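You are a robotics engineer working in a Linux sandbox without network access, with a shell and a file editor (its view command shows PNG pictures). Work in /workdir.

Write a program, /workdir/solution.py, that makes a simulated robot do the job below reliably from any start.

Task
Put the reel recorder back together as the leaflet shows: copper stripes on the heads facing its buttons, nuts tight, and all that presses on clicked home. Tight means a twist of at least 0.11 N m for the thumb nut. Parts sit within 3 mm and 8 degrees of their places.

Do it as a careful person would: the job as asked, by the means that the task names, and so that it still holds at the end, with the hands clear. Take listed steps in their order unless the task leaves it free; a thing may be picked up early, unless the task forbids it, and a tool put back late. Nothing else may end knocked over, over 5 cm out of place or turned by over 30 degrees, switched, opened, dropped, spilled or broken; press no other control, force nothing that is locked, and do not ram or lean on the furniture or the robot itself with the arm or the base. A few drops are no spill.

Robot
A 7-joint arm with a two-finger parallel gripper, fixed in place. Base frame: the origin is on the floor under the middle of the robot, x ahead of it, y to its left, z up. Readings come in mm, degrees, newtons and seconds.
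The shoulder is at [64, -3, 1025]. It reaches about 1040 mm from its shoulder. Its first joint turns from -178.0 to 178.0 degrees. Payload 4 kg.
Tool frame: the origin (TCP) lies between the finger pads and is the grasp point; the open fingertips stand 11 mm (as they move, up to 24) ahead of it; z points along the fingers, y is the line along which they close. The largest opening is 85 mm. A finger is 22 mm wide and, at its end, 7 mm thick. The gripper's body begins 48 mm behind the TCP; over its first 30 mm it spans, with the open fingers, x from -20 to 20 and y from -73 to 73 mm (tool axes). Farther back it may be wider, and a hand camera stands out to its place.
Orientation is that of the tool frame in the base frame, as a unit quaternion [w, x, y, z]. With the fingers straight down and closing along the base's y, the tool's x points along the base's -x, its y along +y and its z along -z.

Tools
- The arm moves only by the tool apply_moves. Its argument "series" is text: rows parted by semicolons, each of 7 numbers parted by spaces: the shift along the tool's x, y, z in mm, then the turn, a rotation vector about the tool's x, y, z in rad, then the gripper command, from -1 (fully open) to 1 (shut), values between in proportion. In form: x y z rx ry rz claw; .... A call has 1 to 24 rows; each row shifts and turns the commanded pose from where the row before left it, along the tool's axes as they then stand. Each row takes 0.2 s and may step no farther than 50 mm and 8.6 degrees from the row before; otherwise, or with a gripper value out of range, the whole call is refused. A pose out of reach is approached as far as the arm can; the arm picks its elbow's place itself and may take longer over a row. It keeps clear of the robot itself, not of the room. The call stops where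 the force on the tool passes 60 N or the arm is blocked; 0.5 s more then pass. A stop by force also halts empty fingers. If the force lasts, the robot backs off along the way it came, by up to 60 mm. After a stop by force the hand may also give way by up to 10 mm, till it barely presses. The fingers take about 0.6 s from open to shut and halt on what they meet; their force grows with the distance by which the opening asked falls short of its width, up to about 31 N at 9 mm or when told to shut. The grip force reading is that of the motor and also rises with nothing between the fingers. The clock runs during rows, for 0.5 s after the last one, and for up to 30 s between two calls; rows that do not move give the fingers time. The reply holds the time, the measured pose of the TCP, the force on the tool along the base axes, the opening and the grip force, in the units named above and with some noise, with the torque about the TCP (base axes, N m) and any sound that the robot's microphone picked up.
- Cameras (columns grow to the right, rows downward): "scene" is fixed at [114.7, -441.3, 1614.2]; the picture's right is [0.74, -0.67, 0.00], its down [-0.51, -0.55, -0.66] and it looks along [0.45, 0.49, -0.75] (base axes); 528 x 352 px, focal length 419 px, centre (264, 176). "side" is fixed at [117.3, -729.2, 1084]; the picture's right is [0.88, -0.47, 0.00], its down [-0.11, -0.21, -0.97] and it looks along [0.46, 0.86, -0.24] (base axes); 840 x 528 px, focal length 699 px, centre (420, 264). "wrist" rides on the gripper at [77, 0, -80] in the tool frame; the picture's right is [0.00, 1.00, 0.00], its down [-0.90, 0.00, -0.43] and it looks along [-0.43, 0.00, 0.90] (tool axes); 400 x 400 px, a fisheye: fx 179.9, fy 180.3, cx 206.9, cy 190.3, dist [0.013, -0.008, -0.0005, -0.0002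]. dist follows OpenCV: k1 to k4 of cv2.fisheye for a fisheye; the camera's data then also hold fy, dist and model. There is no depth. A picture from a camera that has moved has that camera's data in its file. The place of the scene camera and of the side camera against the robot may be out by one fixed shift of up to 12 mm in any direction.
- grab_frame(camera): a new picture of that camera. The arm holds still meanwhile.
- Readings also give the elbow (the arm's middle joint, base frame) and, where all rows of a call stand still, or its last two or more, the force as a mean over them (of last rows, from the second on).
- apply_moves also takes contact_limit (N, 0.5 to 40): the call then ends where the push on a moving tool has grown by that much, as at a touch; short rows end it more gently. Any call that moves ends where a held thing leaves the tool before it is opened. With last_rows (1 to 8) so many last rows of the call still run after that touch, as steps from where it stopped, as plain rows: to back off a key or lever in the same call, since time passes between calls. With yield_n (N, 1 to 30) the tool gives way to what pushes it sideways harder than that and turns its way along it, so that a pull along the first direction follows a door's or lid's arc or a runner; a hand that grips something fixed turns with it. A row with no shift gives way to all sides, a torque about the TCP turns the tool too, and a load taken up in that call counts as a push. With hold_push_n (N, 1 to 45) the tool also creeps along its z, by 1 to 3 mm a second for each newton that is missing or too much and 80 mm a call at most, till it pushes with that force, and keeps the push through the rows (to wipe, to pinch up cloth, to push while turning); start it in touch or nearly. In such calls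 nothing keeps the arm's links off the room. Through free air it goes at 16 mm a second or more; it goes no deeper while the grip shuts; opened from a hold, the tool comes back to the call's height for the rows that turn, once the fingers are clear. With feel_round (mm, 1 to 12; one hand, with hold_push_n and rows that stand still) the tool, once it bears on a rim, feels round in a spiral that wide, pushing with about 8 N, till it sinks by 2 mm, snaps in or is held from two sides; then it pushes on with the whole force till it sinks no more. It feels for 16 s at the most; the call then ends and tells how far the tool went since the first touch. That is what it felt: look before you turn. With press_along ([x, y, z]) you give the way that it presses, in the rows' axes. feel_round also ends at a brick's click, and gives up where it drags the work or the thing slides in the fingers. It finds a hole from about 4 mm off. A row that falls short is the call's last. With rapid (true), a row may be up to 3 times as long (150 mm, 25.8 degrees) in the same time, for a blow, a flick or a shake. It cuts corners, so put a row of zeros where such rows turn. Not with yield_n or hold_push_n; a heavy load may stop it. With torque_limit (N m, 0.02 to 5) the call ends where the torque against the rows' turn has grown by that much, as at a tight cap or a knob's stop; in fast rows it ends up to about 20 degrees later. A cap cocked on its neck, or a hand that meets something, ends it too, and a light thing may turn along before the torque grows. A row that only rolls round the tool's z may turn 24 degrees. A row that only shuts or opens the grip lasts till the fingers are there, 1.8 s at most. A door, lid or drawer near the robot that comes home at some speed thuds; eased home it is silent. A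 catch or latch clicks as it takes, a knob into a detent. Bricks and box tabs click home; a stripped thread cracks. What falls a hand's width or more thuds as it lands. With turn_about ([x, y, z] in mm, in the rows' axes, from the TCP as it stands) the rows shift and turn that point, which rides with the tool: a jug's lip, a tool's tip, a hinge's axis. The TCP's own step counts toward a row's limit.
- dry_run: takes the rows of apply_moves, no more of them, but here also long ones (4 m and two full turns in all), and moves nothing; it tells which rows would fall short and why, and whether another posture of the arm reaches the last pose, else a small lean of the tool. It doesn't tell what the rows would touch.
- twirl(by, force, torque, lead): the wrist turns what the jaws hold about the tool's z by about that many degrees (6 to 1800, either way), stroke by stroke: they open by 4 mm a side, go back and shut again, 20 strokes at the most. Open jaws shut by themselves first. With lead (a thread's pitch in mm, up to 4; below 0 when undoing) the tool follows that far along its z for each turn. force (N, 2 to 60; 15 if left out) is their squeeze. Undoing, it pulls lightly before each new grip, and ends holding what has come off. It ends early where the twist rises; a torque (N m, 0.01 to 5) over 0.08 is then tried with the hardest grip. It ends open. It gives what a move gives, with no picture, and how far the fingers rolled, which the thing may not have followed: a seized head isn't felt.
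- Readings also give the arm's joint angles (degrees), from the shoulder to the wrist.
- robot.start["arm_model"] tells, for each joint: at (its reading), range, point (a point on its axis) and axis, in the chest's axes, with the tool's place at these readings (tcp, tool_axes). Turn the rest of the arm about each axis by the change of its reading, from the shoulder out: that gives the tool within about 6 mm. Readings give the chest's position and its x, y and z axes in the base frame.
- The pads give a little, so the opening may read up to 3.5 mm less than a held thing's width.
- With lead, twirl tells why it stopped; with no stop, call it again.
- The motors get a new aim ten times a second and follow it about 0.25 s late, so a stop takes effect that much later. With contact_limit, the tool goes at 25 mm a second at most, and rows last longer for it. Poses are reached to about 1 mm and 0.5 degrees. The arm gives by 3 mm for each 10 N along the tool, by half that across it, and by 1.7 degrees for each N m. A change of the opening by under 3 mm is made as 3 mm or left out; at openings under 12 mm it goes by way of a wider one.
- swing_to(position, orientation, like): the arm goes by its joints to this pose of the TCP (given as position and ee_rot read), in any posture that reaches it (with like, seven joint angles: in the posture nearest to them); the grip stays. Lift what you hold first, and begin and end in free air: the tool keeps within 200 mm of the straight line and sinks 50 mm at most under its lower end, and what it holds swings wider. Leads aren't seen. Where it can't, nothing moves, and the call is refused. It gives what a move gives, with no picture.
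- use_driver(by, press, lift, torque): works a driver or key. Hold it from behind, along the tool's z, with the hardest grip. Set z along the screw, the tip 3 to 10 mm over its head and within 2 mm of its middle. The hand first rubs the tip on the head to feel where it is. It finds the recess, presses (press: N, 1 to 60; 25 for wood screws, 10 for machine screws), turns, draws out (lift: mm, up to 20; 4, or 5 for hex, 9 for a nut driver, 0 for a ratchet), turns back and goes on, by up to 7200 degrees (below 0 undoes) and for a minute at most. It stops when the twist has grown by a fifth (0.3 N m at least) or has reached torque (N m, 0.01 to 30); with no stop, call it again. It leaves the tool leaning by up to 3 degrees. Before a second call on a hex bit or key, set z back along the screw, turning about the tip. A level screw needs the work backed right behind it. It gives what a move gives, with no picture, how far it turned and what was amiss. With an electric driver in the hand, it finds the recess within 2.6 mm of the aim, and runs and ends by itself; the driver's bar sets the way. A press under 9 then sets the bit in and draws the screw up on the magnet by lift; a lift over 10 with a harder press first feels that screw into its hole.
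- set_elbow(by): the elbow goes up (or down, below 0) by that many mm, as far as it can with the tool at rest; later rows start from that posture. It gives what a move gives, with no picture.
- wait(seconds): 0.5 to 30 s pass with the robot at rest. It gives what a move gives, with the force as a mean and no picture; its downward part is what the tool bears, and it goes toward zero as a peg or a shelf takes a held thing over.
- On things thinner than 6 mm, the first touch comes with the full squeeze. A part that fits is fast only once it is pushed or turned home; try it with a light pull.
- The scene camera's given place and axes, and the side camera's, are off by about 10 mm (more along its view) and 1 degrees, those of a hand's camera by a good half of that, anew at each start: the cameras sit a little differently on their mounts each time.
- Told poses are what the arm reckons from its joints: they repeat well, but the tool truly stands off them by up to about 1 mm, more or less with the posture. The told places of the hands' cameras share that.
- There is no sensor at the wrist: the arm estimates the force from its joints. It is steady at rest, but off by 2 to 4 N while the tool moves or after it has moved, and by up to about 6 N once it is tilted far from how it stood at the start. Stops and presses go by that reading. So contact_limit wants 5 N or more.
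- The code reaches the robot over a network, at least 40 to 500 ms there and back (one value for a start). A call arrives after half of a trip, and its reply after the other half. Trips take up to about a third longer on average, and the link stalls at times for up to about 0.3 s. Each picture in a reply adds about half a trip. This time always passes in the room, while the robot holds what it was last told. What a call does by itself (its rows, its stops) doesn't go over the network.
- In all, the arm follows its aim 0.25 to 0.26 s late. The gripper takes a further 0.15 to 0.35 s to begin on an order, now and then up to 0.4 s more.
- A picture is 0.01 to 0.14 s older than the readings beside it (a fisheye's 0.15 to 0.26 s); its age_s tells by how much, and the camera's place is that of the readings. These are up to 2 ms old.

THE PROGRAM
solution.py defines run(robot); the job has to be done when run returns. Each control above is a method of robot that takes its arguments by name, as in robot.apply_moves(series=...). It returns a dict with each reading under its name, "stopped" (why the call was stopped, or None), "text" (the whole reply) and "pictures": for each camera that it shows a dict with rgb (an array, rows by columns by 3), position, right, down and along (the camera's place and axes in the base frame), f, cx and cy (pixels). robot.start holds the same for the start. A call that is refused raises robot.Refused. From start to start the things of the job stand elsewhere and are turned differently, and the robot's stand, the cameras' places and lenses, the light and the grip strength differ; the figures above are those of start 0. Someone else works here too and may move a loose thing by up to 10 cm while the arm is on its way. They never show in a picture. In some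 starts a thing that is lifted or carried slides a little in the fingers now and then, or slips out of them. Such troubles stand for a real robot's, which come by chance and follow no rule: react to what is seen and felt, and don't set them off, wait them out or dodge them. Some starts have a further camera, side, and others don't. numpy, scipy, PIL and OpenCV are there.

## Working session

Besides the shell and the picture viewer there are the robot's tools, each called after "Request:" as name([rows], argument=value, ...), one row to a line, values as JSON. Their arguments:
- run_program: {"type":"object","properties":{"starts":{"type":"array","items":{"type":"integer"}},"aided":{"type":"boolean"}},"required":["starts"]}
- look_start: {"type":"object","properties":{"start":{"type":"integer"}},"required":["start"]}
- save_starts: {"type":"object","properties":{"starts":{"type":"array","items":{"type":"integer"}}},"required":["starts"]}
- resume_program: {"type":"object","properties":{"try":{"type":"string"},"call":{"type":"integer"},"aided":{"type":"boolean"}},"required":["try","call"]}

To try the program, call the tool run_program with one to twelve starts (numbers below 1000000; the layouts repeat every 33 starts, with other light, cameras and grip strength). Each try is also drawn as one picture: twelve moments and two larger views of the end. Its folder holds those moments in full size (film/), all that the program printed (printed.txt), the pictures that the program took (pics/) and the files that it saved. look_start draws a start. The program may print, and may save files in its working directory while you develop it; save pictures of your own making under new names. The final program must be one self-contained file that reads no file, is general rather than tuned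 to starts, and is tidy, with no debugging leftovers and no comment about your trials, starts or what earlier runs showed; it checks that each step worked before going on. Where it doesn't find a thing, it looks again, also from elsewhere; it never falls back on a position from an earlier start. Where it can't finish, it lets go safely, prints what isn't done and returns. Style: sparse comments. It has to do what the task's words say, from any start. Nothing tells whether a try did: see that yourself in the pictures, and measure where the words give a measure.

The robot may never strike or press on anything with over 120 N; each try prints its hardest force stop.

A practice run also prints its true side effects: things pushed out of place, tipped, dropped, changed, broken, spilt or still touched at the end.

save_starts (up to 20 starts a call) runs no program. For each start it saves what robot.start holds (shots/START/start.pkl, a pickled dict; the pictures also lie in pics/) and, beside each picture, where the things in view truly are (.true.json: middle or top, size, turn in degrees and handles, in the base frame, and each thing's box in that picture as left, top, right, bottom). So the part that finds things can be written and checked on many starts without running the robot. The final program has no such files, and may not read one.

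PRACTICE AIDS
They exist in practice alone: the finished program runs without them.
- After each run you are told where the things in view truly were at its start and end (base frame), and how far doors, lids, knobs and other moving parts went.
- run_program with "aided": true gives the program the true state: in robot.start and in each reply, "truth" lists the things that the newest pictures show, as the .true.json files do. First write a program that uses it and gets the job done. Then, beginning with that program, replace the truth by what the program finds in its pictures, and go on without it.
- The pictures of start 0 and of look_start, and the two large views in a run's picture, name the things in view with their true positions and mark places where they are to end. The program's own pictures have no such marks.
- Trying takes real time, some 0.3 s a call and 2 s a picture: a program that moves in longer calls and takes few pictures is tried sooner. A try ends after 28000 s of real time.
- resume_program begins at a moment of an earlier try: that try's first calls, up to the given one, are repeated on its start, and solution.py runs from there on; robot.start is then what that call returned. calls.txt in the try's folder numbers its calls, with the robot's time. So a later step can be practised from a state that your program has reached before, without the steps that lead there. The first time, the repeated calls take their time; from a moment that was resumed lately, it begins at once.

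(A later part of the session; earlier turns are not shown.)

View /workdir/v/last033.png

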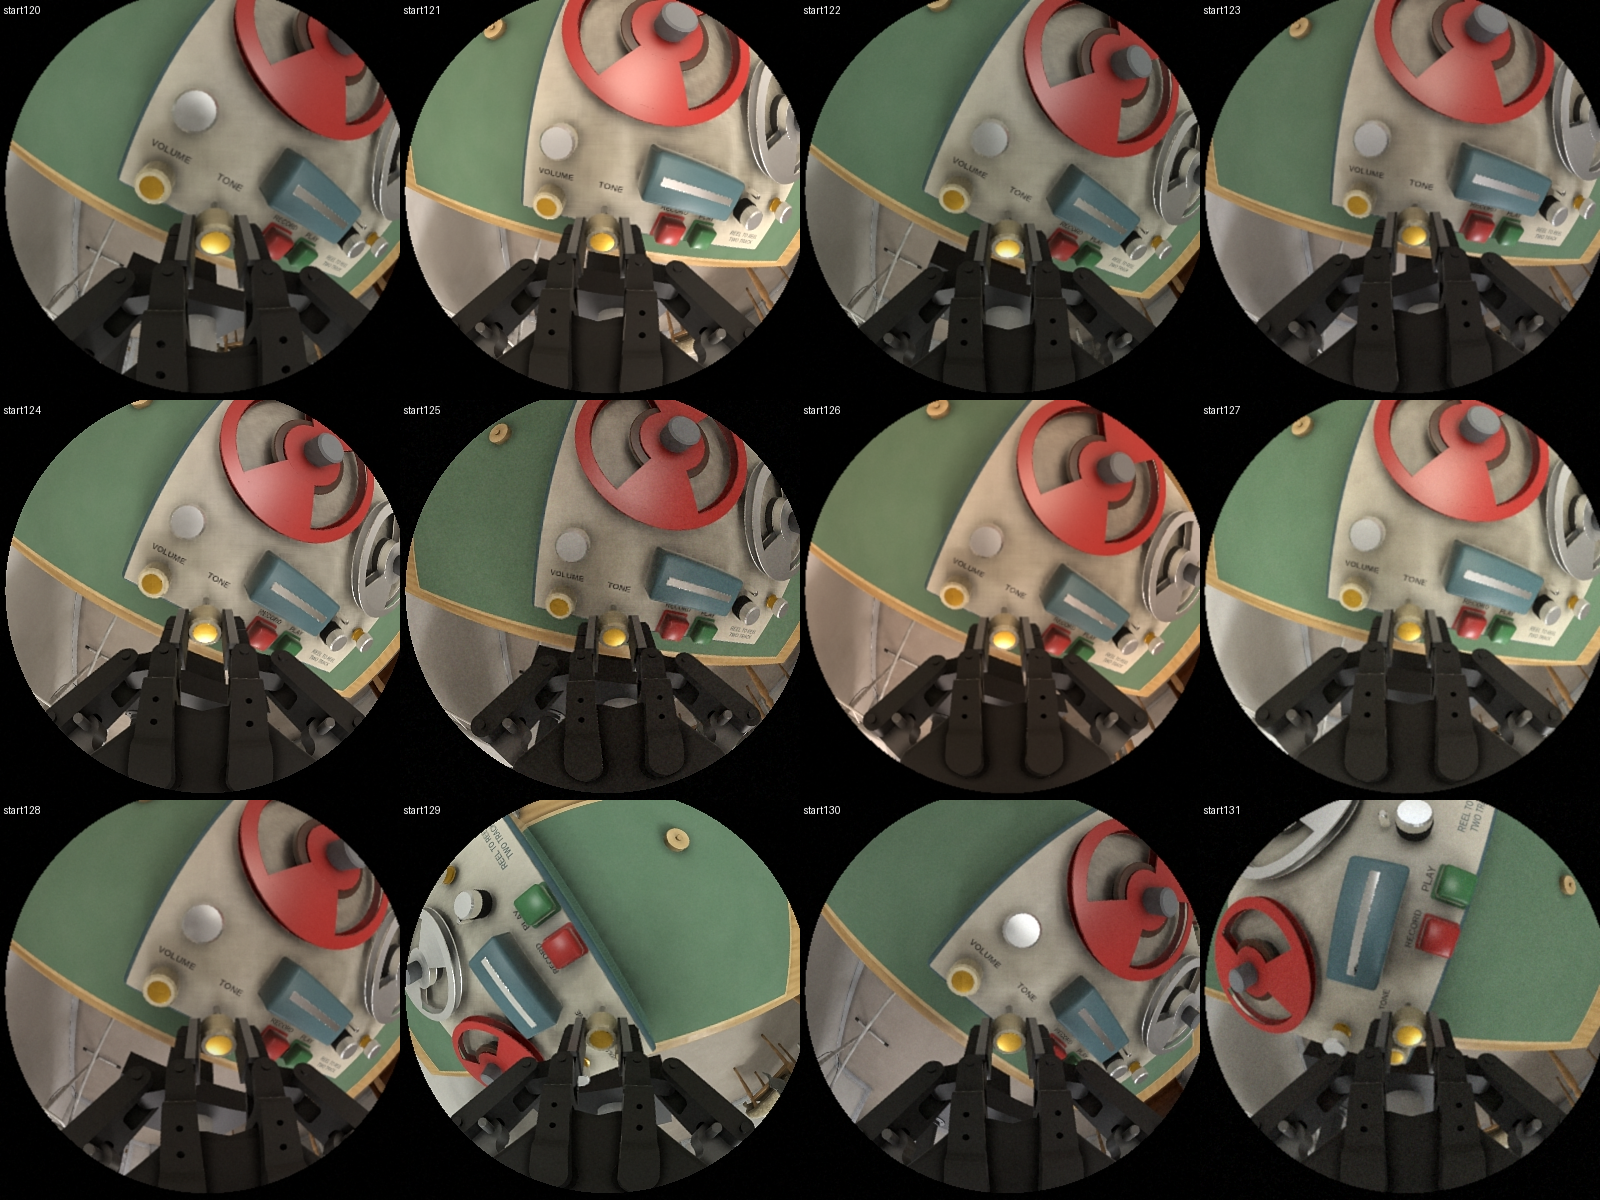

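View /workdir/v/end033.png

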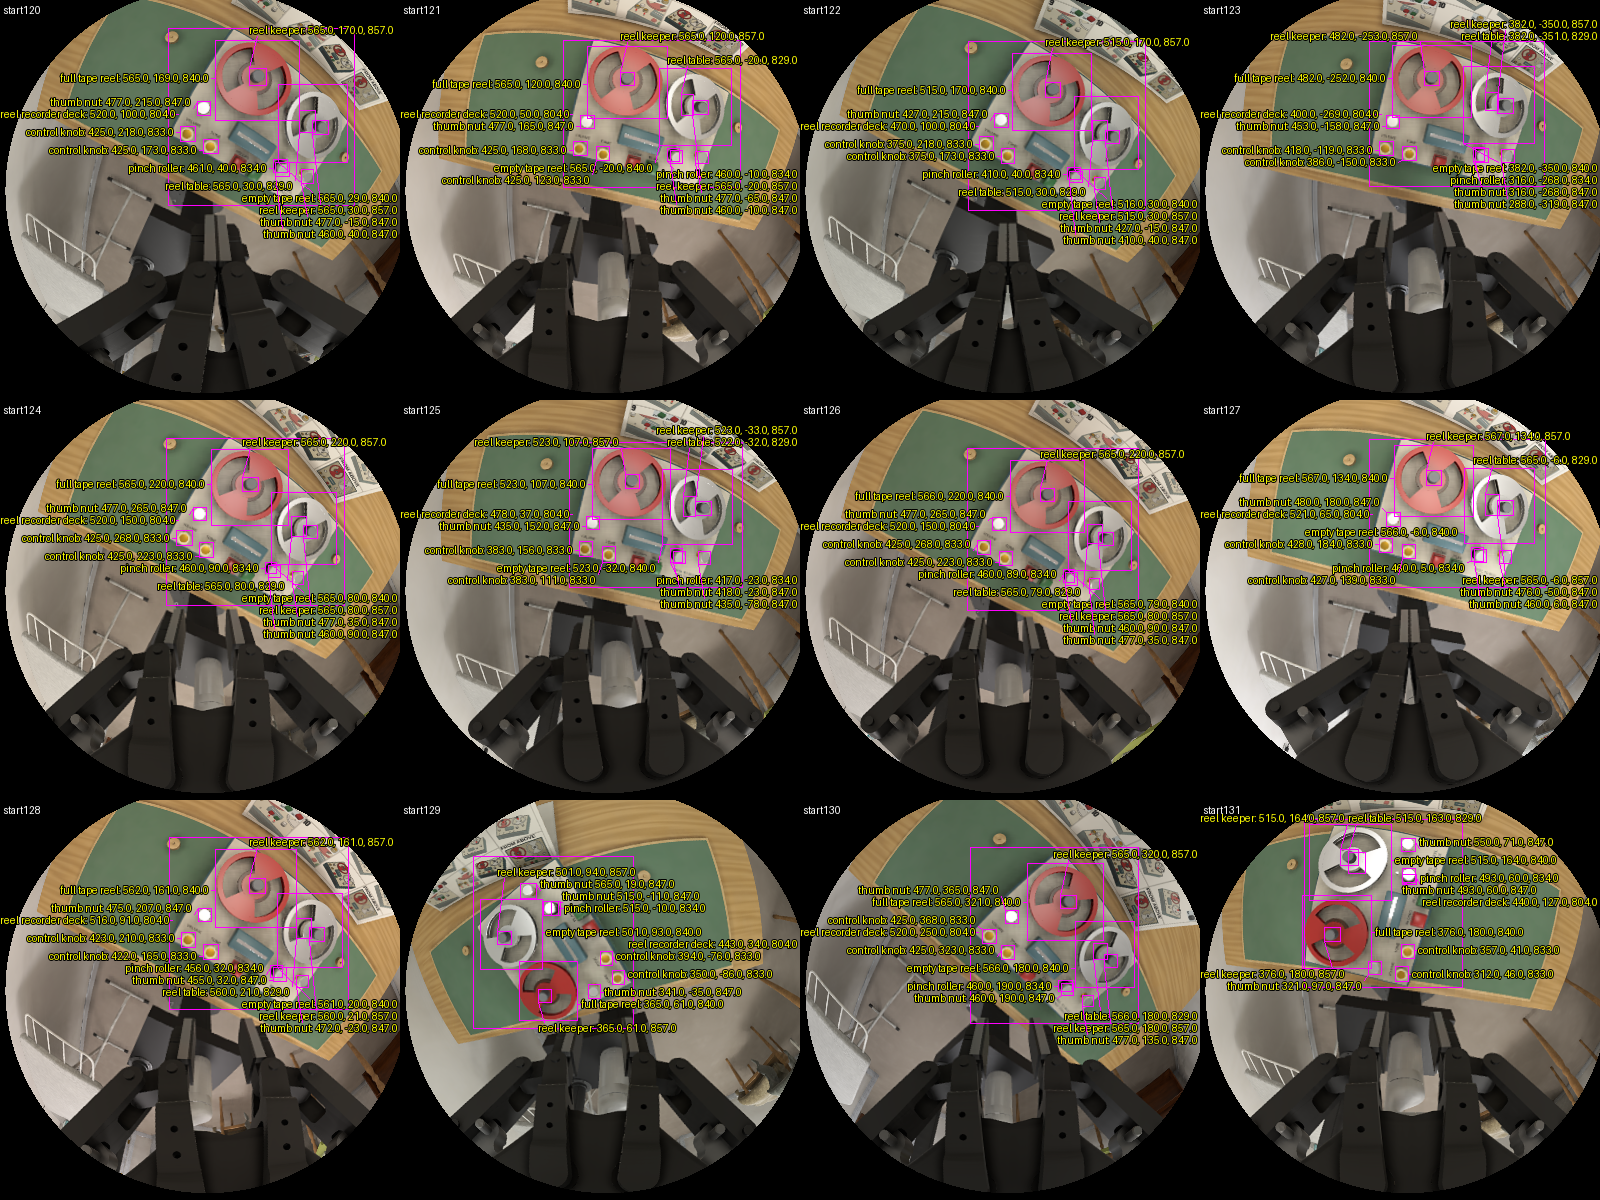

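```bash
cd /workdir && wc -l src/*.py && cat build.sh
```

```text
  143 src/a_head.py
  210 src/b_view.py
  166 src/c_parts.py
  146 src/d_terrain.py
  229 src/e_arm.py
  296 src/f_seeing.py
  236 src/g_grasp.py
  202 src/h_job.py
  321 src/i_job.py
 1949 total
#!/bin/bash
cd /workdir; cat src/*.py > sol.py
if [ -n "$1" ]; then cat sol.py src_dev/log.py src_dev/state.py src_dev/$1.py > solution.py; else cp sol.py solution.py; fi
python3 -c "import solution"
```

```bash
cd /workdir && cat src/e_arm.py src/h_job.py
```

```text
# ---------------------------------------------------------------- the arm

STILL = np.zeros(6)


class Arm:
    def __init__(self, robot):
        self.robot, self.clicked = robot, False
        self.note(robot.start)
        self.asked = self.opening
        model = robot.start['arm_model']
        points, chest = np.array(model['point']), np.array(robot.start['chest position'])
        axes = np.array(robot.start['chest axes'])
        self.shoulder = chest + np.r_[points[0, :2], points[1, 2]] @ axes
        self.upper, self.fore = np.linalg.norm(points[3] - points[1]), np.linalg.norm(points[5] - points[3])
        self.wrist = np.linalg.norm(points[5] - model['tcp'])
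        self.mount = self.pose.inverse @ told_pose(robot.start['pictures']['wrist'])
        self.camera_error = np.zeros(10)

    def note(self, reply):
        w, x, y, z = reply['ee_rot']
        self.pose = Pose(np.array(reply['position'], float), Rotation.from_quat([x, y, z, w]).as_matrix())
        self.opening, self.joints, self.stopped = reply['gripper_width'], reply['joint angles'], reply['stopped']
        for sound in re.findall('snap|pop', str(reply.get('heard', ''))):
            self.clicked = sound == 'snap'
        return reply

    def azimuth(self, pose):
        return bearing(pose.p - pose.R[:, 2] * self.wrist - self.shoulder)

    def excess(self, pose, margin=0.0):
        """The level shift that would bring a pose within the wrist's reach."""
        to_wrist = pose.p - pose.R[:, 2] * self.wrist - self.shoulder
        radius = np.hypot(*to_wrist[:2])
        nearest, farthest = [np.sqrt(max(d * d - to_wrist[2] ** 2, 150.0 ** 2))
                             for d in (256 + margin, self.upper + self.fore - 12 - margin)]
        return unit(to_wrist * [1, 1, 0]) * (np.clip(radius, nearest, farthest) - radius)

    def reaches(self, pose, margin=0.0, winding=160):
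        if self.excess(pose, margin).any():
            return False
        to_wrist = pose.p - pose.R[:, 2] * self.wrist - self.shoulder
        span, out = np.linalg.norm(to_wrist), unit(to_wrist)
        droop = np.arccos(min((span ** 2 + self.fore ** 2 - self.upper ** 2) / (2 * span * self.fore), 1))
        forearm = out * np.cos(droop) - unit(UP - out * out[2]) * np.sin(droop)
        return angle(forearm, pose.R[:, 2]) < 110 and abs(self.roll(pose)) < winding

    def roll(self, pose):
        """Roughly the last joint's angle at a pose."""
        return wrap(bearing(align(pose.R[:, 2], -UP) @ pose.R[:, 0]) - self.azimuth(pose))

    def between(self, a, b, step=45.0):
        """Poses from a to b, turning the wrist the way that its stop allows."""
        lean_a, lean_b = [Rotation.from_matrix(align(-UP, pose.R[:, 2])).as_rotvec() for pose in (a, b)]
        from_yaw, to_yaw = bearing(spin(-lean_a) @ a.R[:, 0]), bearing(spin(-lean_b) @ b.R[:, 0])
        twist = wrap(to_yaw - from_yaw)
        if abs(twist) > 12:
            wound = self.joints[6] + wrap(self.roll(a) - self.joints[6])
            twist -= 360 * np.round((wound + twist - wrap(self.azimuth(b) - self.azimuth(a))) / 360)
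        turned = np.degrees(np.linalg.norm(lean_b - lean_a)) + abs(twist)
        count = int(np.ceil(max(np.linalg.norm(b.p - a.p) / step, turned / 8, 1)))
        return [Pose(a.p + (b.p - a.p) * t, spin(lean_a + (lean_b - lean_a) * t) @ hand(from_yaw + twist * t))
                for t in np.linspace(0, 1, count + 1)[1:]]

    def series(self, rows):
        claw = float(np.clip(1 - self.asked / 42.5, -1, 1))
        return '; '.join(' '.join('%.5f' % v for v in (*row, claw)) for row in rows)

    def send(self, rows, **options):
        for i in range(0, len(rows), 24):
            self.note(self.robot.apply_moves(series=self.series(rows[i:i + 24]), **options))
            if self.stopped:
                break

    def rows(self, poses):
        steps = [a.inverse @ b for a, b in zip([self.pose] + poses, poses)]
        return [np.r_[step.p, Rotation.from_matrix(step.R).as_rotvec()] for step in steps]

    def follow(self, poses, **options):
        way = []
        for last, pose, row in zip([self.pose] + poses, poses, self.rows(poses)):
            too_long = np.linalg.norm(row[:3]) > 49.5 or np.linalg.norm(row[3:]) > 0.149
            way += self.between(last, pose) if too_long else [pose]
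        self.send(self.rows(way) + [STILL], **options)

    @property
    def contorted(self):
        return abs(self.joints[2]) > 75 or abs(self.joints[4]) > 100

    def manages(self, poses):
        """Whether no joint runs out along these poses."""
        stride = len(poses) // 24 + 1
        return 'would fall short' not in self.robot.dry_run(series=self.series(self.rows(poses[::-stride][::-1])))

    def go(self, pose, step=45.0, **options):
        self.follow(self.between(self.pose, pose, step), **options)

    def ease(self, pose, limit=10):
        """Goes slowly, and tells whether it got there without a touch."""
        self.go(pose, 5, contact_limit=limit)
        return not self.stopped

    def rise(self, height):
        pose = self.pose.shifted(UP * max(0, height - self.pose.p[2]))
        self.go(pose.shifted(self.excess(pose)))

    def grip(self, opening):
        self.asked = opening
        self.send([STILL])

    def push_down(self, force, rows, **options):
        self.send(rows, hold_push_n=force, press_along=(-self.pose.R[2]).tolist(), **options)

    def at(self, pose):
        return np.linalg.norm(self.pose.p - pose.p) < 4 and (self.pose.R * pose.R).sum() > 2.997

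    def look(self):
        picture = self.robot.grab_frame(camera='wrist')['pictures']['wrist']
        view = View(picture, self.mount, self.opening, self.camera_error)
        self.pose = view.tool
        return view

    def lift_elbow(self):
        if abs(self.joints[2]) > 22:
            with suppress(self.robot.Refused):
                self.note(self.robot.set_elbow(by=300))

    def unwind(self, pose):
        """Takes the plain elbow-up posture."""
        x, y, z, w = Rotation.from_matrix(pose.R).as_quat()
        try:
            self.note(self.robot.swing_to(position=pose.p.tolist(), orientation=[w, x, y, z],
                                          like=[self.azimuth(pose), 10, 0, 90, 0, 70, self.roll(pose)]))
        except self.robot.Refused:
            self.go(pose)


@lru_cache(None)
def attitudes():
    """Tool orientations all round, leaning by up to 45 degrees."""
    leans = [np.eye(3)] + [spin(level(a) * np.radians(by)) for by in (12, 24, 35, 45) for a in range(0, 360, 30)]
    return np.array([lean @ hand(heading) for lean in leans for heading in range(0, 360, 20)])


class Pilot:
    """Moves the arm over the terrain."""

    def __init__(self, arm, terrain):
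        self.arm, self.terrain = arm, terrain

    def headroom(self, pose, load, margin):
        gap = self.terrain.tool_gap(pose, self.arm.asked, margin)
        return gap if load is None else min(gap, self.terrain.gap(pose @ load, margin))

    def route(self, goal, load):
        """Poses that lead to the goal, rising over whatever is in the way."""
        arm, start = self.arm, self.arm.pose
        for height in np.arange(min(start.p[2], goal.p[2]), self.terrain.board.p[2] + 420, 15):
            ends = [pose.shifted(UP * max(0, height - pose.p[2])) for pose in (start, goal)]
            way = [pose.shifted(arm.excess(pose)) for pose in ends[:1] + arm.between(*ends, 45 if load is None else 30)]
            mids = [Pose((a.p + b.p) / 2, b.R) for a, b in zip(way, way[1:])]
            away = [min(np.linalg.norm(pose.p - end.p) + 2 * angle(pose.R[:, 0], end.R[:, 0]) for end in (start, goal))
                    for pose in way + mids]
            if all(far < 15 or self.headroom(pose, load, 12 if far > 60 else 5) > min(14, far / 4)
                   for pose, far in zip(way + mids, away)):
                rise = arm.between(start, way[0], 30) + [way[0]] if height > start.p[2] + 2 else []
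                fall = [way[-1]] + arm.between(way[-1], goal, 30) if np.linalg.norm(way[-1].p - goal.p) > 1 else []
                return rise + way[1:] + fall
        raise Trouble('there is no clear way')

    def travel(self, goal, load=None):
        """Goes to a pose in free air, by way of a fresh posture where the present one will not do."""
        arm, start = self.arm, self.arm.pose
        poses = self.route(goal, load)
        if len(poses) < 4 or not arm.contorted and arm.manages(poses):
            self.fly(poses, wary=True)
        if not arm.at(goal):
            self.fly(self.route(self.lofty(start), load))
            if self.headroom(arm.pose, load, 12) > 80:
                arm.unwind(self.lofty(goal))
            self.fly(self.route(goal, load))
        if not arm.at(goal):
            self.fly(self.route(self.lofty(goal), load))
            raise Trouble('the arm fell short')

    def fly(self, poses, wary=False):
        """Follows poses in short legs with the elbow up; if wary, only while the posture stays plain."""
        arm = self.arm
        for leg in np.array_split(poses, len(poses) // 10 + 1):
            arm.follow(list(leg))
            if arm.stopped:
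                raise Trouble(arm.stopped)
            arm.lift_elbow()
            if wary and (arm.contorted or abs(arm.joints[6]) > 172):
                break

    def lofty(self, pose):
        """An upright pose high over this one."""
        high = Pose(np.r_[pose.p[:2], self.terrain.board.p[2] + 280], align(pose.R[:, 2], -UP) @ pose.R)
        return high.shifted(self.arm.excess(high, 40))

    def vantages(self, point, toward, distance, views):
        """Tool poses that show a point from about that direction and distance, and not as these views do."""
        arm, R = self.arm, attitudes()
        lean = np.degrees(np.arccos(-R[:, 2, 2].clip(-1, 1)))
        swing = np.degrees(np.arccos((R[:, :, 0] @ arm.pose.R[:, 0]).clip(-1, 1)))
        rolls = abs(wrap(bearing(R[:, :, 0].T) - bearing(point - arm.shoulder)))
        options = []
        for sight, extra in product(([-0.4, 0, 0.92], [-0.05, 0, 1]), (0, 25, 55, 100)):
            back = -R @ unit(sight)
            cost = np.degrees(np.arccos((back @ unit(toward)).clip(-1, 1))) + 0.3 * lean + 0.08 * swing + 0.35 * extra
            for view in views:
                cost += 2 * np.maximum(25 - np.degrees(np.arccos((back @ unit(view.camera.p - point)).clip(-1, 1))), 0)
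            eyes = point + back * (distance + extra)
            options += zip(cost + 8 * (sight[0] > -0.2) + 0.4 * np.maximum(rolls - 90, 0), eyes, R)
        for _, eye, attitude in sorted(options, key=lambda option: option[0]):
            pose = Pose(eye - attitude @ arm.mount.p, attitude)
            if (arm.reaches(pose, 6) and self.terrain.indoors(pose) and self.headroom(pose, None, 12) > 10
                    and self.terrain.in_sight(eye, point)):
                yield pose

    def look_at(self, point, toward, distance, views=()):
        for _, pose in zip(range(4), self.vantages(point, toward, distance, views)):
            with suppress(Trouble):
                self.travel(pose)
                return self.arm.look()
        raise NoView('the camera cannot get there')


# ---------------------------------------------------------------- the bench

OVERVIEWS = [[(400, 0, 0), (400, 150, 70), (400, -150, -70)], [(520, 0, 0), (430, 330, 50), (430, -330, -50)]]
SURVEY = [(u, -150) for u in (-420, -250, -85, 85, 250, 420)] + [(420, 90), (240, 90), (-240, 90), (-420, 90)]
WIDER_SURVEY = [(-480, -20), (-330, -40), (-380, 260), (-170, -120), (0, -130), (170, -120),
                (330, -40), (480, -20), (380, 260)]


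class Bench:
    """What is known of the board, the deck and the parts, and the looking that keeps it true."""

    def __init__(self, arm):
        self.arm = arm
        self.loose, self.seated, self.stands, self.vanished = [], [], [], []
        self.bad_grips = []
        self.terrain, self.surveyed = None, False

    def overview(self):
        """Finds board, deck and leaflet from high up."""
        arm, views = self.arm, []
        arm.rise(1130)
        arm.unwind(Pose(np.array([400.0, 0, 1130]), hand(0, 20)))
        for stations in OVERVIEWS:
            for x, y, heading in stations:
                arm.go(Pose(np.array([x, y, 1130.0]), hand(heading, 20)))
                views.append(arm.look())
            board = self.terrain.board if self.terrain else spot_board(views, np.array([450, 0, 749.0]))
            guess = spot_deck(views, board)
            deck, _, agree = fit_outline(views, guess, DECK_EDGES, [6, 4, 2], free_height=not self.terrain)
            if agree > 100:
                self.chart(board, deck, views)
                return views
        raise Trouble('the deck is not in sight')

    def chart(self, board, deck, views=None):
        if self.terrain:
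            moved = deck @ self.terrain.deck.inverse
            for part in self.seated:
                part.pose = moved @ part.pose
        leaflet = spot_leaflet(views, Terrain(board, deck)) if views else self.terrain.leaflet
        self.terrain = Terrain(board, deck, leaflet, self.terrain.plate_credit if self.terrain else 0.0)
        self.pilot, self.planner = Pilot(self.arm, self.terrain), Planner(self.arm, self.terrain, self.bad_grips)
        self.update()

    def others(self, part=None):
        return [other for other in self.loose + self.seated + self.stands if other is not part]

    def covered(self, part):
        return any(other.cloud[:, 2].min() > part.pose.p[2] and
                   np.linalg.norm((other.cloud - part.pose.p)[:, :2], axis=1).min() < part.kind.radius + 2
                   for other in self.loose)

    def update(self, without=None, unknown=False):
        """Puts the parts into the terrain; with unknown, anything may lie anywhere."""
        self.terrain.place([part.cloud for part in self.others(without)], 36 if unknown else 0)

    def deck_view(self, held=()):
        """A view for the deck's edges, with the parts that may hide them blanked."""
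        view = self.arm.look()
        view.hide([part.cloud for part in self.others()] + list(held))
        return view

    def take_stock(self, wanted):
        self.surveyed = False
        self.calibrate()
        self.survey(wanted)
        self.surveyed = True

    def calibrate(self):
        """Learns how the wrist camera sits from views all round the deck."""
        arm, overview, views = self.arm, self.overview(), []
        board, deck = self.terrain.board, self.terrain.deck
        self.update(unknown=True)
        out = bearing(deck.p - arm.shoulder)
        for heading, pitch, roll in [(0, 25, 0), (0, -20, 0), (0, 0, 22), (75, 20, 0), (130, -15, 0),
                                     (-75, -15, 0), (-75, 20, 0), (0, 0, -22)]:
            R = hand(out + heading, pitch, roll)
            pose = Pose(deck.p - level(out) * 25 - R[:, 2] * 100, R)
            pose = pose.shifted(arm.excess(pose, 15))
            if self.pilot.headroom(pose, None, 12) > 10:
                with suppress(Trouble):
                    self.pilot.travel(pose)
                    views.append(self.deck_view())
        if len(views) < 4:
            raise Trouble('too few views of the deck')
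        deck, error, agree = fit_outline(views, deck, DECK_EDGES, [12, 8, 5, 3, 2, 2], np.zeros(10), True)
        if agree < (40 if self.seated else 90) * len(views):
            raise Trouble('the views of the deck disagree')
        arm.camera_error = error
        for view in overview:
            view.correct(error)
        board, _, _ = fit_outline(overview, flat(*board.p[:2], deck.p[2] - DECK_HEIGHT, board.yaw), BOARD_EDGES, [6, 3])
        self.chart(board, deck, overview + views)

    def tour(self, points, distance=185):
        views = []
        self.update(unknown=True)
        for point in points:
            with suppress(Trouble):
                views.append(self.pilot.look_at(point, UP + 0.15 * unit(self.arm.shoulder - point), distance))
        return views

    def survey(self, wanted):
        """Takes stock of all loose parts anew."""
        board = self.terrain.board
        views = self.tour([board @ (u, v, 30) for u, v in SURVEY])
        board, _, _ = fit_outline(views, board, BOARD_EDGES, [4, 2])
        self.chart(board, self.terrain.deck)
        self.loose = []
        self.search(views, wanted)
        if self.missing(wanted):
            views += self.tour([board @ (u, v, 30) for u, v in WIDER_SURVEY], 160)
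            views += self.tour([self.terrain.deck @ (u, 0, 40) for u in (-80, 80)], 140)
            self.fill_in(views)
            self.search(views, wanted)
        if not self.stands:
            self.stands = [Part(STAND, flat(*part.pose.p[:2], board.p[2] + STAND.half[2], 0))
                           for part in self.loose if part.on_stand(board)]
        self.update()

    def fill_in(self, views):
        """Adds views of the places on and round the board that these show only from afar or not at all."""
        terrain = self.terrain
        for point in plan_grid(terrain.board, np.add(BOARD_HALF, 20), 40, 8).reshape(-1, 3):
            ranges = [np.linalg.norm(view.camera.p - point) for view in best_views(views, terrain, point, 3)]
            if min(ranges, default=np.inf) > 290 and len(views) < 30 and terrain.gap(point[None], 15) > -40:
                views += self.tour([point + UP * 22])

    def missing(self, wanted):
        left = list(wanted)
        for part in self.loose:
            with suppress(ValueError):
                left.remove(part.kind)
        return left

    def search(self, views, wanted):
        # What has vanished twice from one place was never there.
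        mirages = [part for part, again in combinations(self.vanished, 2)
                   if np.linalg.norm(part.pose.p - again.pose.p) < 10]
        self.loose += find_parts(views, self.terrain, self.missing(wanted), self.others() + mirages)
        self.update()

    def suspect_deck(self):
        """Chrome mirrors the deck's plate, so a part that may have fallen there gets the benefit of the doubt."""
        self.terrain.plate_credit = 0.7

    def search_near(self, point, wanted):
        """Looks for missing parts round a point, then everywhere."""
        out, ground = bearing(point - self.arm.shoulder), self.terrain.ground_at(point)
        if ground > self.terrain.board.p[2]:
            self.suspect_deck()
        points = [np.r_[point[:2], ground + 30] + level(out + a) * 65 for a in (180, 60, -60)]
        self.search(self.tour(points, 170), wanted)
        if self.missing(wanted):
            self.survey(wanted)

    def glimpse(self, view, part):
        half = part.kind.radius + 16
        return Glimpse(view, self.terrain, part.pose.p, half, max(0.7, half / 65), self.others(part))

    def refit(self, part, view):
        """Moves a part to where its close views show it; forgets it where this new one does not."""
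        part.views = part.views[-5:] + (view,)
        glimpses = [self.glimpse(view, part) for view in part.views]
        fitted = fit_part(part.kind, glimpses, self.terrain, part.pose.p, 5)
        if fitted.match < LEAST_MATCH and len(glimpses) > 1 or match(part.kind, fitted.pose, glimpses[-1]) < -0.3:
            self.loose.remove(part)
            self.vanished.append(Part(part.kind, part.pose))
            raise Lost('the %s is no longer where it lay' % part.kind.name, part.pose.p)
        part.pose, part.match, part.sure = part.kind.like(fitted.pose, part.pose), fitted.match, fitted.sure

    def inspect(self, part):
        """Looks closely at a part, from several sides unless it plainly stands on even ground."""
        first = bearing(part.pose.p - self.arm.shoulder) + 60 * (-1) ** len(self.vanished)
        asked, doubted = [UP + 0.6 * level(first)], part.pose.tilt > 1
        while len(asked) < 6:
            self.update()
            with suppress(NoView):
                self.refit(part, self.pilot.look_at(part.pose.p, asked[-1], 135 + part.kind.radius / 2, part.views))
                on_edge = self.terrain.uneven(part.pose.p, part.kind.radius + 3)
                doubted |= part.pose.tilt > 1 or part.match < 1.2 or on_edge
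                if part.sure and (len(asked) > 2 or not doubted):
                    break
            yaw = bearing(part.pose.R[:, 2 if 45 < part.pose.tilt < 135 else 0])
            sides = [UP + 0.9 * level(yaw + aside) for aside in (0, 180, 90, 270)]
            asked.append(max(sides, key=lambda side: min(angle(side, other) for other in asked)))
        if part.kind in LOOK_ALIKES and part.views:
            self.identify(part)
        self.update(part)

    def identify(self, part):
        """Swaps the names of two look-alikes where close views show that they were mixed up."""
        doubles = [other for other in self.loose if other.kind in LOOK_ALIKES]
        glimpses = [self.glimpse(view, part) for view in part.views]
        fits = {kind: fit_part(kind, glimpses, self.terrain, part.pose.p, 5, 600)
                for kind in {other.kind for other in doubles}}
        best = max(fits.values(), key=lambda fitted: fitted.score)
        if best.score > 1.06 * fits[part.kind].score > 0:
            other = min((other for other in doubles if other.kind is best.kind), key=lambda other: other.match)
            other.kind, part.kind, part.pose, part.match = part.kind, best.kind, best.pose, np.inf
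            raise Trouble('a %s was taken for a %s' % (part.kind.name, other.kind.name))
```

```bash
cd /workdir && cat src/i_job.py src/c_parts.py
```

```text
# ---------------------------------------------------------------- the job

# Parts that only slide onto a post, and how far the post reaches above their seat.
SLIDING = {GUIDE: 21, PINCH: 21, REEL_TABLE: 36, FULL_REEL: 26, EMPTY_REEL: 26}
# The twists asked for in turn; the lower one is for fingers that slip short of the higher.
NUT_TWISTS, NUT_PITCH = (0.19, 0.19, 0.19, 0.15, 0.15), 1.0
ATTEMPTS = 16


class Job:
    def __init__(self, robot):
        self.arm = Arm(robot)
        self.bench = Bench(self.arm)
        self.todo = list(STEPS)
        self.carried = None

    @property
    def wanted(self):
        return [kind for kind, _ in self.todo]

    def seat(self):
        kind, (u, v, foot) = self.todo[0]
        return self.bench.terrain.deck @ flat(u, v, foot + kind.half[2], 0)

    def work(self):
        failures, lost_at = 0, None
        while self.todo:
            try:
                if self.carried:
                    self.set_aside()
                if not self.bench.surveyed or failures == ATTEMPTS // 2:
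                    self.bench.take_stock(self.wanted)
                elif lost_at is not None:
                    self.bench.search_near(lost_at, self.wanted)
                elif failures and failures % 2 == 0:
                    self.bench.survey(self.wanted)
                lost_at = None
                self.fetch()
                self.fit()
                failures = 0
            except (Trouble, self.arm.robot.Refused) as trouble:
                failures += 1
                if failures == ATTEMPTS:
                    raise
                print('%s: %s; trying again' % (self.wanted[0].name, trouble))
                if isinstance(trouble, Lost):
                    lost_at = trouble.place

    def withdraw(self):
        """Sets down whatever is held, and takes the hand well clear."""
        arm = self.arm
        if self.carried:
            with suppress(Trouble):
                self.set_aside()
        if self.carried:
            arm.ease(arm.pose.shifted(-UP * 400), 8)
            self.release(min(arm.opening + 8, 85))
        arm.rise(1080)

    # Taking and putting down.

    def fetch(self):
        """Takes the next part in a grip that suits its seat, moving it or its neighbours first where needed."""
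        bench, kind, seat = self.bench, self.wanted[0], self.seat()
        if kind not in [part.kind for part in bench.loose]:
            bench.survey(self.wanted)
        choice = [part for part in bench.loose if part.kind is kind]
        if not choice:
            bench.suspect_deck()
            bench.vanished.clear()
            self.uncover()
            raise Trouble('it is nowhere in sight')
        part = min(choice, key=lambda part: np.linalg.norm(part.pose.p - seat.p))
        for moves in range(6):
            bench.inspect(part)
            standing = part.pose.tilt < 3 and part.pose.p[2] < bench.terrain.deck.p[2]
            ready = standing and (part.sure or moves > 1) and not bench.covered(part)
            grip = ready and bench.planner.to_seat(part, seat)
            if grip:
                return self.pick(part, grip)
            self.shift(part, [])
        raise Trouble('it will not stand')

    def uncover(self):
        """Takes a reel off its stand, where it may hide a part."""
        bench = self.bench
        for reel in bench.loose:
            if reel.on_stand(bench.terrain.board):
                bench.inspect(reel)
                place = reel.pose.p
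                self.shift(reel, [])
                raise Lost('it may have lain under the %s' % reel.kind.name, place)

    def shift(self, part, spared):
        """Moves a part to a free place, or else the neighbour that is in its way."""
        bench = self.bench
        grip = not bench.covered(part) and (bench.planner.to_clearing(part) or bench.planner.out_of_corner(part))
        if grip:
            self.pick(part, grip)
            return self.put_down(grip.goal)
        stroke = not bench.covered(part) and bench.planner.stroke(part)
        if stroke:
            return self.push(part, *stroke)
        gaps = {other: np.linalg.norm(other.cloud - part.pose.p, axis=1).min()
                for other in bench.loose if other not in spared + [part]}
        if len(spared) > 1 or min(gaps.values(), default=np.inf) > 70:
            bench.bad_grips.clear()
            raise Trouble('there is no way to grip the %s' % part.kind.name)
        neighbour = min(gaps, key=gaps.get)
        bench.inspect(neighbour)
        self.shift(neighbour, spared + [part])

    def push(self, part, start, end):
        arm, way = self.arm, unit(end.p - start.p)
        arm.asked = 0
        self.bench.update()
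        self.bench.pilot.travel(start.shifted(UP * 30))
        if arm.ease(start):
            arm.ease(end, 15)
        part.pose, part.views = part.pose.shifted(way * max((arm.pose.p - start.p) @ way - RUN_UP, 0)), ()
        arm.ease(arm.pose.shifted(UP * 30 - way * 4))

    def pick(self, part, grip):
        """Takes a part after a last look from just above it."""
        arm, bench, before = self.arm, self.bench, part.pose
        arm.asked = grip.opening
        bench.update()
        try:
            bench.pilot.travel(backed(grip.on(part), STANDOFF))
        except Trouble:
            bench.bad_grips.append(grip.on(part))
            raise
        bench.refit(part, arm.look())
        bench.update(part)
        hemmed_in = bench.terrain.tool_gap(grip.on(part), grip.opening, 1) < -1.5
        if hemmed_in or angle(before.R[:, 2], part.pose.R[:, 2]) > 12:
            raise Trouble('the %s lies otherwise than it seemed' % part.kind.name)
        arm.go(backed(grip.on(part), STANDOFF - 12))
        self.clasp(part, grip, 14, 15)
        bench.loose.remove(part)

    def clasp(self, part, grip, lift, pull):
        """Closes on a part and lifts it; lets go and backs away if anything feels wrong."""
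        arm, tool, part.views = self.arm, grip.on(part), ()
        if arm.ease(tool) or np.linalg.norm(arm.pose.p - tool.p) < 1.5:
            arm.grip(0)
            narrowest = min(part.kind.size) if part.kind.radius < 20 else grip.width
            if narrowest - 4.5 < arm.opening < grip.width + 3 and arm.ease(arm.pose.shifted(UP * lift), pull):
                self.carried = part, grip
                return
        self.bench.bad_grips.append(tool)
        self.release(grip.opening)
        raise Trouble('the grip on the %s failed' % part.kind.name)

    def check_hold(self):
        if self.arm.opening < 3 or 'left the tool' in (self.arm.stopped or ''):
            self.carried = None
            raise Lost('it slipped out of the fingers', self.arm.pose.p)

    def carry(self, goal):
        part, grip = self.carried
        try:
            self.bench.pilot.travel(goal, grip.held @ part.kind.surface(300)[0])
        finally:
            self.check_hold()

    def release(self, opening):
        arm = self.arm
        arm.grip(opening)
        self.carried = None
        arm.ease(backed(arm.pose, 12))
        arm.go(backed(arm.pose, 25))

    def put_down(self, goal):
        arm, (part, grip) = self.arm, self.carried
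        self.carry(goal.shifted(UP * 32))
        arm.ease(goal, 8)
        part.pose = arm.pose @ grip.held
        if part.pose.tilt < 45:
            part.pose = Pose(part.pose.p, align(part.pose.R[:, 2], UP) @ part.pose.R)
        self.bench.loose.append(part)
        self.release(grip.width + slacks(grip.width)[0])
        self.bench.update()

    def set_aside(self):
        arm, planner, (part, grip) = self.arm, self.bench.planner, self.carried
        arm.grip(0)
        self.check_hold()
        self.bench.update()
        places = planner.clearings(arm.pose.p, part.kind.radius)
        goal = planner.put_down(part.kind, grip.held, grip.width, grip.pitch, places)
        if not goal:
            raise Trouble('there is no free place for the %s' % part.kind.name)
        self.put_down(goal)
        arm.grip(85)

    # Fitting.

    def fit(self):
        """Puts the carried part on its seat and makes sure that it is home."""
        arm, bench, (part, grip) = self.arm, self.bench, self.carried
        kind, arm.clicked = part.kind, False
        goal = self.insert()
        tight = kind is NUT and self.tighten()
        self.release(grip.width + (10 if kind is NUT else 5))
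        part.pose = goal @ grip.held
        if not arm.clicked or kind is NUT:
            proud = self.press_home(part, goal.yaw)
            if proud < -2.5:
                raise Lost('it fell off its seat', part.pose.p)
            if proud > 2.2 or not (tight if kind is NUT else arm.clicked or kind in SLIDING):
                self.take_back(part, grip, proud)
                raise Trouble('it did not go home')
        bench.seated.append(part)
        bench.bad_grips.clear()
        bench.terrain.plate_credit = 0.0
        bench.update()
        self.todo.pop(0)

    def hover(self, goal):
        """Brings the carried part over its seat, and returns the goal as corrected by a look from there."""
        arm, bench, (part, grip) = self.arm, self.bench, self.carried
        self.carry(goal.shifted(UP * (14 - bench.terrain.gap(goal @ grip.held @ part.kind.cloud, 2))))
        if arm.opening < grip.width - PAD_GIVE:
            raise Trouble('it has shifted in the fingers')
        local = bench.terrain.deck.inverse @ goal
        view = bench.deck_view([arm.pose @ grip.held @ (part.kind.cloud * 1.2)])
        return fit_outline([view], bench.terrain.deck, DECK_EDGES, [4, 2, 2], near=local.p[:2])[0] @ local

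    def insert(self):
        """Lowers the carried part onto its seat, feeling for it where needed; returns the tool's pose there."""
        arm, (part, grip) = self.arm, self.carried
        kind, goals = part.kind, [grip.goal]
        if kind.symmetry == 4:
            # A cap's socket is oblong, and hidden.
            goals += [goal for goal in self.bench.planner.seatings(kind, self.seat(), grip.held, grip.width)
                      if abs(goal.R[:, 0] @ grip.goal.R[:, 0]) < 0.5][:1]
        for reach, goal in product((3, 5), goals):
            goal = self.hover(goal)
            above = goal.shifted(UP * (arm.pose.p[2] - goal.p[2]))
            arm.go(above.shifted(-UP * 2))
            arm.ease(goal.shifted(-UP), 7)
            if self.enter(kind, goal, reach) or arm.opening < 3:
                return goal
            arm.ease(above, 40)
        raise Trouble('it does not go onto its seat')

    def enter(self, kind, goal, reach):
        """From the first touch on; tells whether the part is on far enough to be let go."""
        arm = self.arm
        if kind is NUT:
            if reach > 3 or arm.pose.p[2] - goal.p[2] > 7.5:
                arm.push_down(8, [STILL] * 3, feel_round=reach)
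            arm.push_down(6, [[0, 0, 0, 0, 0, np.radians(15)]] * 12)
            start = arm.pose
            arm.go(start.shifted(UP * 12), 2, contact_limit=11)
            return arm.pose.p[2] - start.p[2] < 3
        if kind not in SLIDING:
            arm.push_down(30, [STILL] * 3, feel_round=reach)
            return arm.clicked or arm.pose.p[2] - goal.p[2] < 4
        if arm.pose.p[2] - goal.p[2] > SLIDING[kind] / 2:
            arm.push_down(9, [STILL] * 3, feel_round=reach)
        return arm.pose.p[2] - goal.p[2] < SLIDING[kind] - 7

    def tighten(self):
        """Runs a nut down; tells whether the twist rose to that of a tight one."""
        arm = self.arm
        for twist in NUT_TWISTS:
            arm.note(arm.robot.twirl(by=1800, lead=NUT_PITCH, torque=twist))
            if 'torque asked' in (arm.stopped or ''):
                return True
        return False

    def unscrew(self):
        arm = self.arm
        for _ in range(4):
            arm.note(arm.robot.twirl(by=-1800, lead=-NUT_PITCH, torque=0.4))
            if arm.stopped:
                break
        arm.asked = 0

    def press_home(self, part, heading):
        """Bears on a part with the fingertips, and tells how far it then stands proud."""
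        arm, kind = self.arm, part.kind
        opening = min(0.6 * kind.size[0], 16) if kind in SLIDING else 0
        top = Pose(part.pose.p + UP * (kind.half[2] + tip_ahead(opening)), hand(heading))
        self.bench.pilot.travel(top.shifted(UP * (SLIDING.get(kind, 14) + 8)))
        arm.grip(opening)
        arm.ease(top.shifted(-UP * 7), 6)
        proud = arm.pose.p[2] - top.p[2]
        if kind is not NUT and proud > (1.5 if kind in SLIDING else -2.5):
            arm.push_down(15 if kind in SLIDING or proud > 9 else 45, [STILL] * 12)
            if not arm.clicked and kind not in SLIDING and proud < 9:
                arm.send([np.r_[0, 0, by, 0, 0, 0] for by in (1, 1, 1, 1, 0, 0, -4)])
            proud = max(arm.pose.p[2] - top.p[2], -2)
        arm.go(arm.pose.shifted(UP * 40), 10)
        return proud

    def take_back(self, part, grip, proud):
        arm = self.arm
        part.pose = part.pose.shifted(UP * max(proud, 0))
        grip.opening = grip.width + 5
        arm.asked = grip.opening
        arm.go(backed(grip.on(part), STANDOFF))
        if part.kind is NUT:
            arm.ease(grip.on(part))
            self.unscrew()
            part.pose = arm.pose @ grip.held
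        self.clasp(part, grip, SLIDING.get(part.kind, 22) + 10, 40)


def run(robot):
    job = Job(robot)
    try:
        job.work()
        print('The recorder is together.')
    except (Trouble, robot.Refused) as trouble:
        names = [kind.name for kind in job.wanted]
        print('Stopped at the %s: %s. Not fitted: %s.' % (names[0], trouble, ', '.join(names)))
    job.withdraw()

# ---------------------------------------------------------------- the parts

# A colour is (log red/green, log blue/green, log brightness), with the mat's brightness as zero.
MAT, TABLE, BORDER, PLATE, WALL, ROOM, PRINT = range(7)
BACKDROPS = np.array([(-0.2, -0.24, 0.0), (0.21, -0.42, 0.25), (0.14, -0.33, 0.39),
                      (0.0, -0.15, 0.62), (-0.4, 0.05, -0.55), (0.0, -0.1, 0.2), (0.0, -0.15, 0.3)], np.float32)
# Mean colour and its spread where a surface faces the light, then where it is turned away.
MATERIALS = {
    'black': [(0.02, -0.06, -0.48), (0.04, 0.045, 0.18), (0.0, -0.2, -0.9), (0.12, 0.09, 0.33)],
    'rubber': [(0.03, -0.1, -0.78), (0.06, 0.09, 0.2), (-0.03, -0.18, -1.25), (0.11, 0.1, 0.36)],
    'grey': [(-0.01, -0.03, 0.08), (0.03, 0.035, 0.14), (-0.03, -0.09, -0.55), (0.05, 0.05, 0.25)],
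    'cream': [(0.07, -0.25, 0.55), (0.03, 0.04, 0.13), (0.06, -0.29, 0.0), (0.055, 0.04, 0.22)],
    'teal': [(-0.2, 0.0, 0.05), (0.06, 0.035, 0.17), (-0.24, -0.06, -0.44), (0.08, 0.07, 0.24)],
    'red': [(0.83, -0.09, -0.1), (0.23, 0.05, 0.27), (0.75, -0.2, -0.55), (0.3, 0.08, 0.28)],
    'green': [(-0.42, -0.41, -0.16), (0.085, 0.06, 0.16), (-0.43, -0.45, -0.65), (0.12, 0.08, 0.27)],
    'stripe': [(0.0, -0.05, 0.59), (0.05, 0.035, 0.26), (0.0, -0.1, 0.3), (0.1, 0.1, 0.3)],
    'hole': [(0.15, -0.6, -1.3), (0.18, 0.55, 0.5), (0.15, -0.5, -1.2), (0.2, 0.5, 0.45)],
    'chrome': [(0.01, -0.05, 0.66), (0.03, 0.035, 0.3), (-0.06, -0.23, -0.2), (0.2, 0.11, 0.32)],
    'brass': [(0.24, -0.97, 0.05), (0.06, 0.22, 0.35), (0.25, -1.05, -0.55), (0.11, 0.42, 0.42)],
    'copper': [(0.4, -0.55, 0.1), (0.12, 0.2, 0.3), (0.25, -0.62, -0.62), (0.17, 0.2, 0.25)],
}
METALS = ('chrome', 'brass', 'copper')
# How a mark stands out from the face that bears it; the product with a difference in colour is 1 at the threshold.
MARKS = {'copper': (3.2, -3.2, 0), 'brass': (3.2, -3.2, 0), 'hole': (0, 0, -6), 'stripe': (10, 0, 0)}


@dataclass(eq=False)
class Kind:
    """A sort of part: a cylinder or a box with round edges, its origin in the middle, z toward its top."""
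    name: str
    size: tuple
    round: bool
    edge: float
    paint: object
    symmetry: int = 0
    two_faced: bool = False

    def __post_init__(self):
        self.half = np.array(self.size) / 2
        self.radius = np.linalg.norm(self.half[::2] if self.round else self.half)
        self.body = self.paint(0, self.half[1], 0, self.half[1])

    @lru_cache(None)
    def surface(self, count):
        """Even samples of the outside: points, normals, materials, and the area of each."""
        (a, b, c), faces = self.half, []
        total = 2 * np.pi * a * (a + 2 * c) if self.round else 8 * (a * b + b * c + a * c)

        def lattice(area):
            i = np.arange(int(count * area / total)) + 0.5
            return i / len(i), i * 0.6180339887 % 1

        if self.round:
            s, t = lattice(4 * np.pi * a * c)
            faces.append(np.c_[a * np.cos(2 * np.pi * t), a * np.sin(2 * np.pi * t), c * (2 * s - 1)])
            s, t = lattice(np.pi * a * a)
            disc = a * np.sqrt(s)[:, None] * np.c_[np.cos(2 * np.pi * t), np.sin(2 * np.pi * t)]
            faces += [np.c_[disc, np.full(len(disc), z)] for z in (c, -c)]
        else:
            for axis, side in product(range(3), (1, -1)):
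                s, t = lattice(4 * a * b * c / self.half[axis])
                faces.append(np.insert(np.c_[2 * s - 1, 2 * t - 1], axis, side, axis=1) * self.half)
        points = np.vstack(faces)
        core = np.clip(points, self.edge - self.half, self.half - self.edge)
        if self.round:
            core[:, :2] = unit(points[:, :2]) * np.minimum(np.hypot(*points[:, :2].T), a - self.edge)[:, None]
        normals = unit(points - core)
        points = core + normals * self.edge
        materials = np.array([self.paint(x, y, z, np.hypot(x, y)) for x, y, z in points])
        solid = materials != ''
        return points[solid].astype(np.float32), normals[solid].astype(np.float32), materials[solid], total / count

    @property
    def cloud(self):
        return self.surface(int(self.radius ** 2 * 3))[0]

    @lru_cache(None)
    def marked_faces(self):
        """For each flat face that bears a mark: its normal, the mark's points and contrast, and the other points."""
        points, normals, materials, _ = self.surface(int(self.radius ** 2 * 8))
        faces = []
        for normal in np.vstack([np.eye(3), -np.eye(3)]):
            face = normals @ normal > 0.9
            mark, plain = face & (materials != self.body), face & (materials == self.body)
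            if mark.sum() > 12:
                faces.append((normal, points[mark], MARKS[materials[mark][0]], points[plain]))
        return faces

    @lru_cache(None)
    def creases(self):
        """Points on the edges between faces, and their normals."""
        points, normals, _, _ = self.surface(3000)
        slant = abs(normals[:, 2]) if self.round else abs(normals).max(1)
        on_edge = (slant > 0.4) & (slant < 0.92)
        return points[on_edge], normals[on_edge]

    @property
    def twins(self):
        """The turns that change the marks' places but hardly the outline."""
        if self.symmetry == 1:
            return Rotation.create_group('O').as_matrix()
        return np.array([np.eye(3), turn('x', 180)])

    def like(self, pose, other):
        """Of all poses that look the same, the one turned most like the other."""
        if self.symmetry:
            turns = [pose.R @ turn('z', yaw) for yaw in range(0, 360, 360 // self.symmetry)]
            return Pose(pose.p, max(turns, key=lambda R: (R * other.R).sum()))
        top = pose.R[:, 2] * (-1 if self.two_faced and pose.R[:, 2] @ other.R[:, 2] < 0 else 1)
        return Pose(pose.p, align(other.R[:, 2], top) @ other.R)


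def paint_head(body):
    return lambda x, y, z, r: 'copper' if abs(x) < 3.2 and y < -3.5 and z > -6 else body


def paint_reel(flange):
    return lambda x, y, z, r: 'hole' if r < 4.2 else '' if 23 < r < 52 and abs(x) > r / 2 else flange


ERASE_HEAD = Kind('erase head', (20, 18, 20), False, 2.5, paint_head('black'), 1)
PLAY_HEAD = Kind('play head', (20, 18, 20), False, 2.5, paint_head('chrome'), 1)
COVER = Kind('head cover', (80, 36, 26), False, 2.5,
             lambda x, y, z, r: 'stripe' if abs(x) < 31 and abs(y) < 3 and z > 0 else 'teal', 2)
GUIDE = Kind('guide roller', (18, 18, 12), True, 0.5, lambda x, y, z, r: 'hole' if r < 3.2 else 'brass', 0, True)
PINCH = Kind('pinch roller', (24, 24, 12), True, 1.0,
             lambda x, y, z, r: 'hole' if r < 3.2 else 'brass' if r < 5.8 else 'rubber', 0, True)
NUT = Kind('thumb nut', (22, 22, 12), True, 1.0, lambda x, y, z, r: 'hole' if r < 3.2 and z < 0 else 'chrome')
REEL_TABLE = Kind('reel table', (46, 46, 10), True, 0.8, lambda x, y, z, r: 'hole' if r < 4.2 else 'black', 0, True)
FULL_REEL = Kind('full reel', (127, 127, 12), True, 0.3, paint_reel('red'), 2, True)
EMPTY_REEL = Kind('empty reel', (127, 127, 12), True, 0.3, paint_reel('chrome'), 2, True)
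KEEPER = Kind('reel keeper', (20, 20, 20), True, 1.5, lambda x, y, z, r: 'hole' if r < 4.2 and z < 0 else 'grey')
RED_CAP = Kind('red cap', (23, 23, 14), False, 2.5, lambda x, y, z, r: 'hole' if r < 5 and z < 0 else 'red', 4)
GREEN_CAP = Kind('green cap', (23, 23, 14), False, 2.5, lambda x, y, z, r: 'hole' if r < 5 and z < 0 else 'green', 4)
KNOB = Kind('knob', (24, 24, 17), True, 1.5,
            lambda x, y, z, r: 'brass' if r < 8 and z > 0 else 'hole' if r < 3.2 else 'cream')
REELS = (FULL_REEL, EMPTY_REEL)
LOOK_ALIKES = (ERASE_HEAD, PLAY_HEAD, PINCH, NUT, KEEPER)
STAND = Kind("reel's stand", (29, 29, 17), True, 0.5, lambda x, y, z, r: 'cream')
PEDESTAL = 12.0

# The leaflet's order: the part, and the place of its foot in the deck's frame.
STEPS = [(ERASE_HEAD, (-33, -50, 0)), (PLAY_HEAD, (3, -50, 0)), (COVER, (-15, -50, 0)),
         (GUIDE, (-115, -43, 4)), (GUIDE, (115, -43, 4)), (PINCH, (60, -60, 4)),
         (NUT, (-115, -43, 16.5)), (NUT, (115, -43, 16.5)), (NUT, (60, -60, 16.5)),
         (REEL_TABLE, (-70, 45, 0)), (REEL_TABLE, (70, 45, 0)), (FULL_REEL, (-70, 45, 10)), (EMPTY_REEL, (70, 45, 10)),
         (KEEPER, (-70, 45, 22)), (KEEPER, (70, 45, 22)), (RED_CAP, (-12, -99, 0)), (GREEN_CAP, (26, -99, 0)),
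         (KNOB, (-118, -95, 0)), (KNOB, (-73, -95, 0))]


@dataclass(eq=False)
class Part:
    kind: Kind
    pose: Pose
    score: float = 0.0
    match: float = 0.0
    sure: bool = False
    views: tuple = ()

    @property
    def cloud(self):
        return self.pose @ self.kind.cloud

    def on_stand(self, board):
        return self.kind in REELS and abs(self.pose.p[2] - self.kind.half[2] - board.p[2] - PEDESTAL) < 1
```

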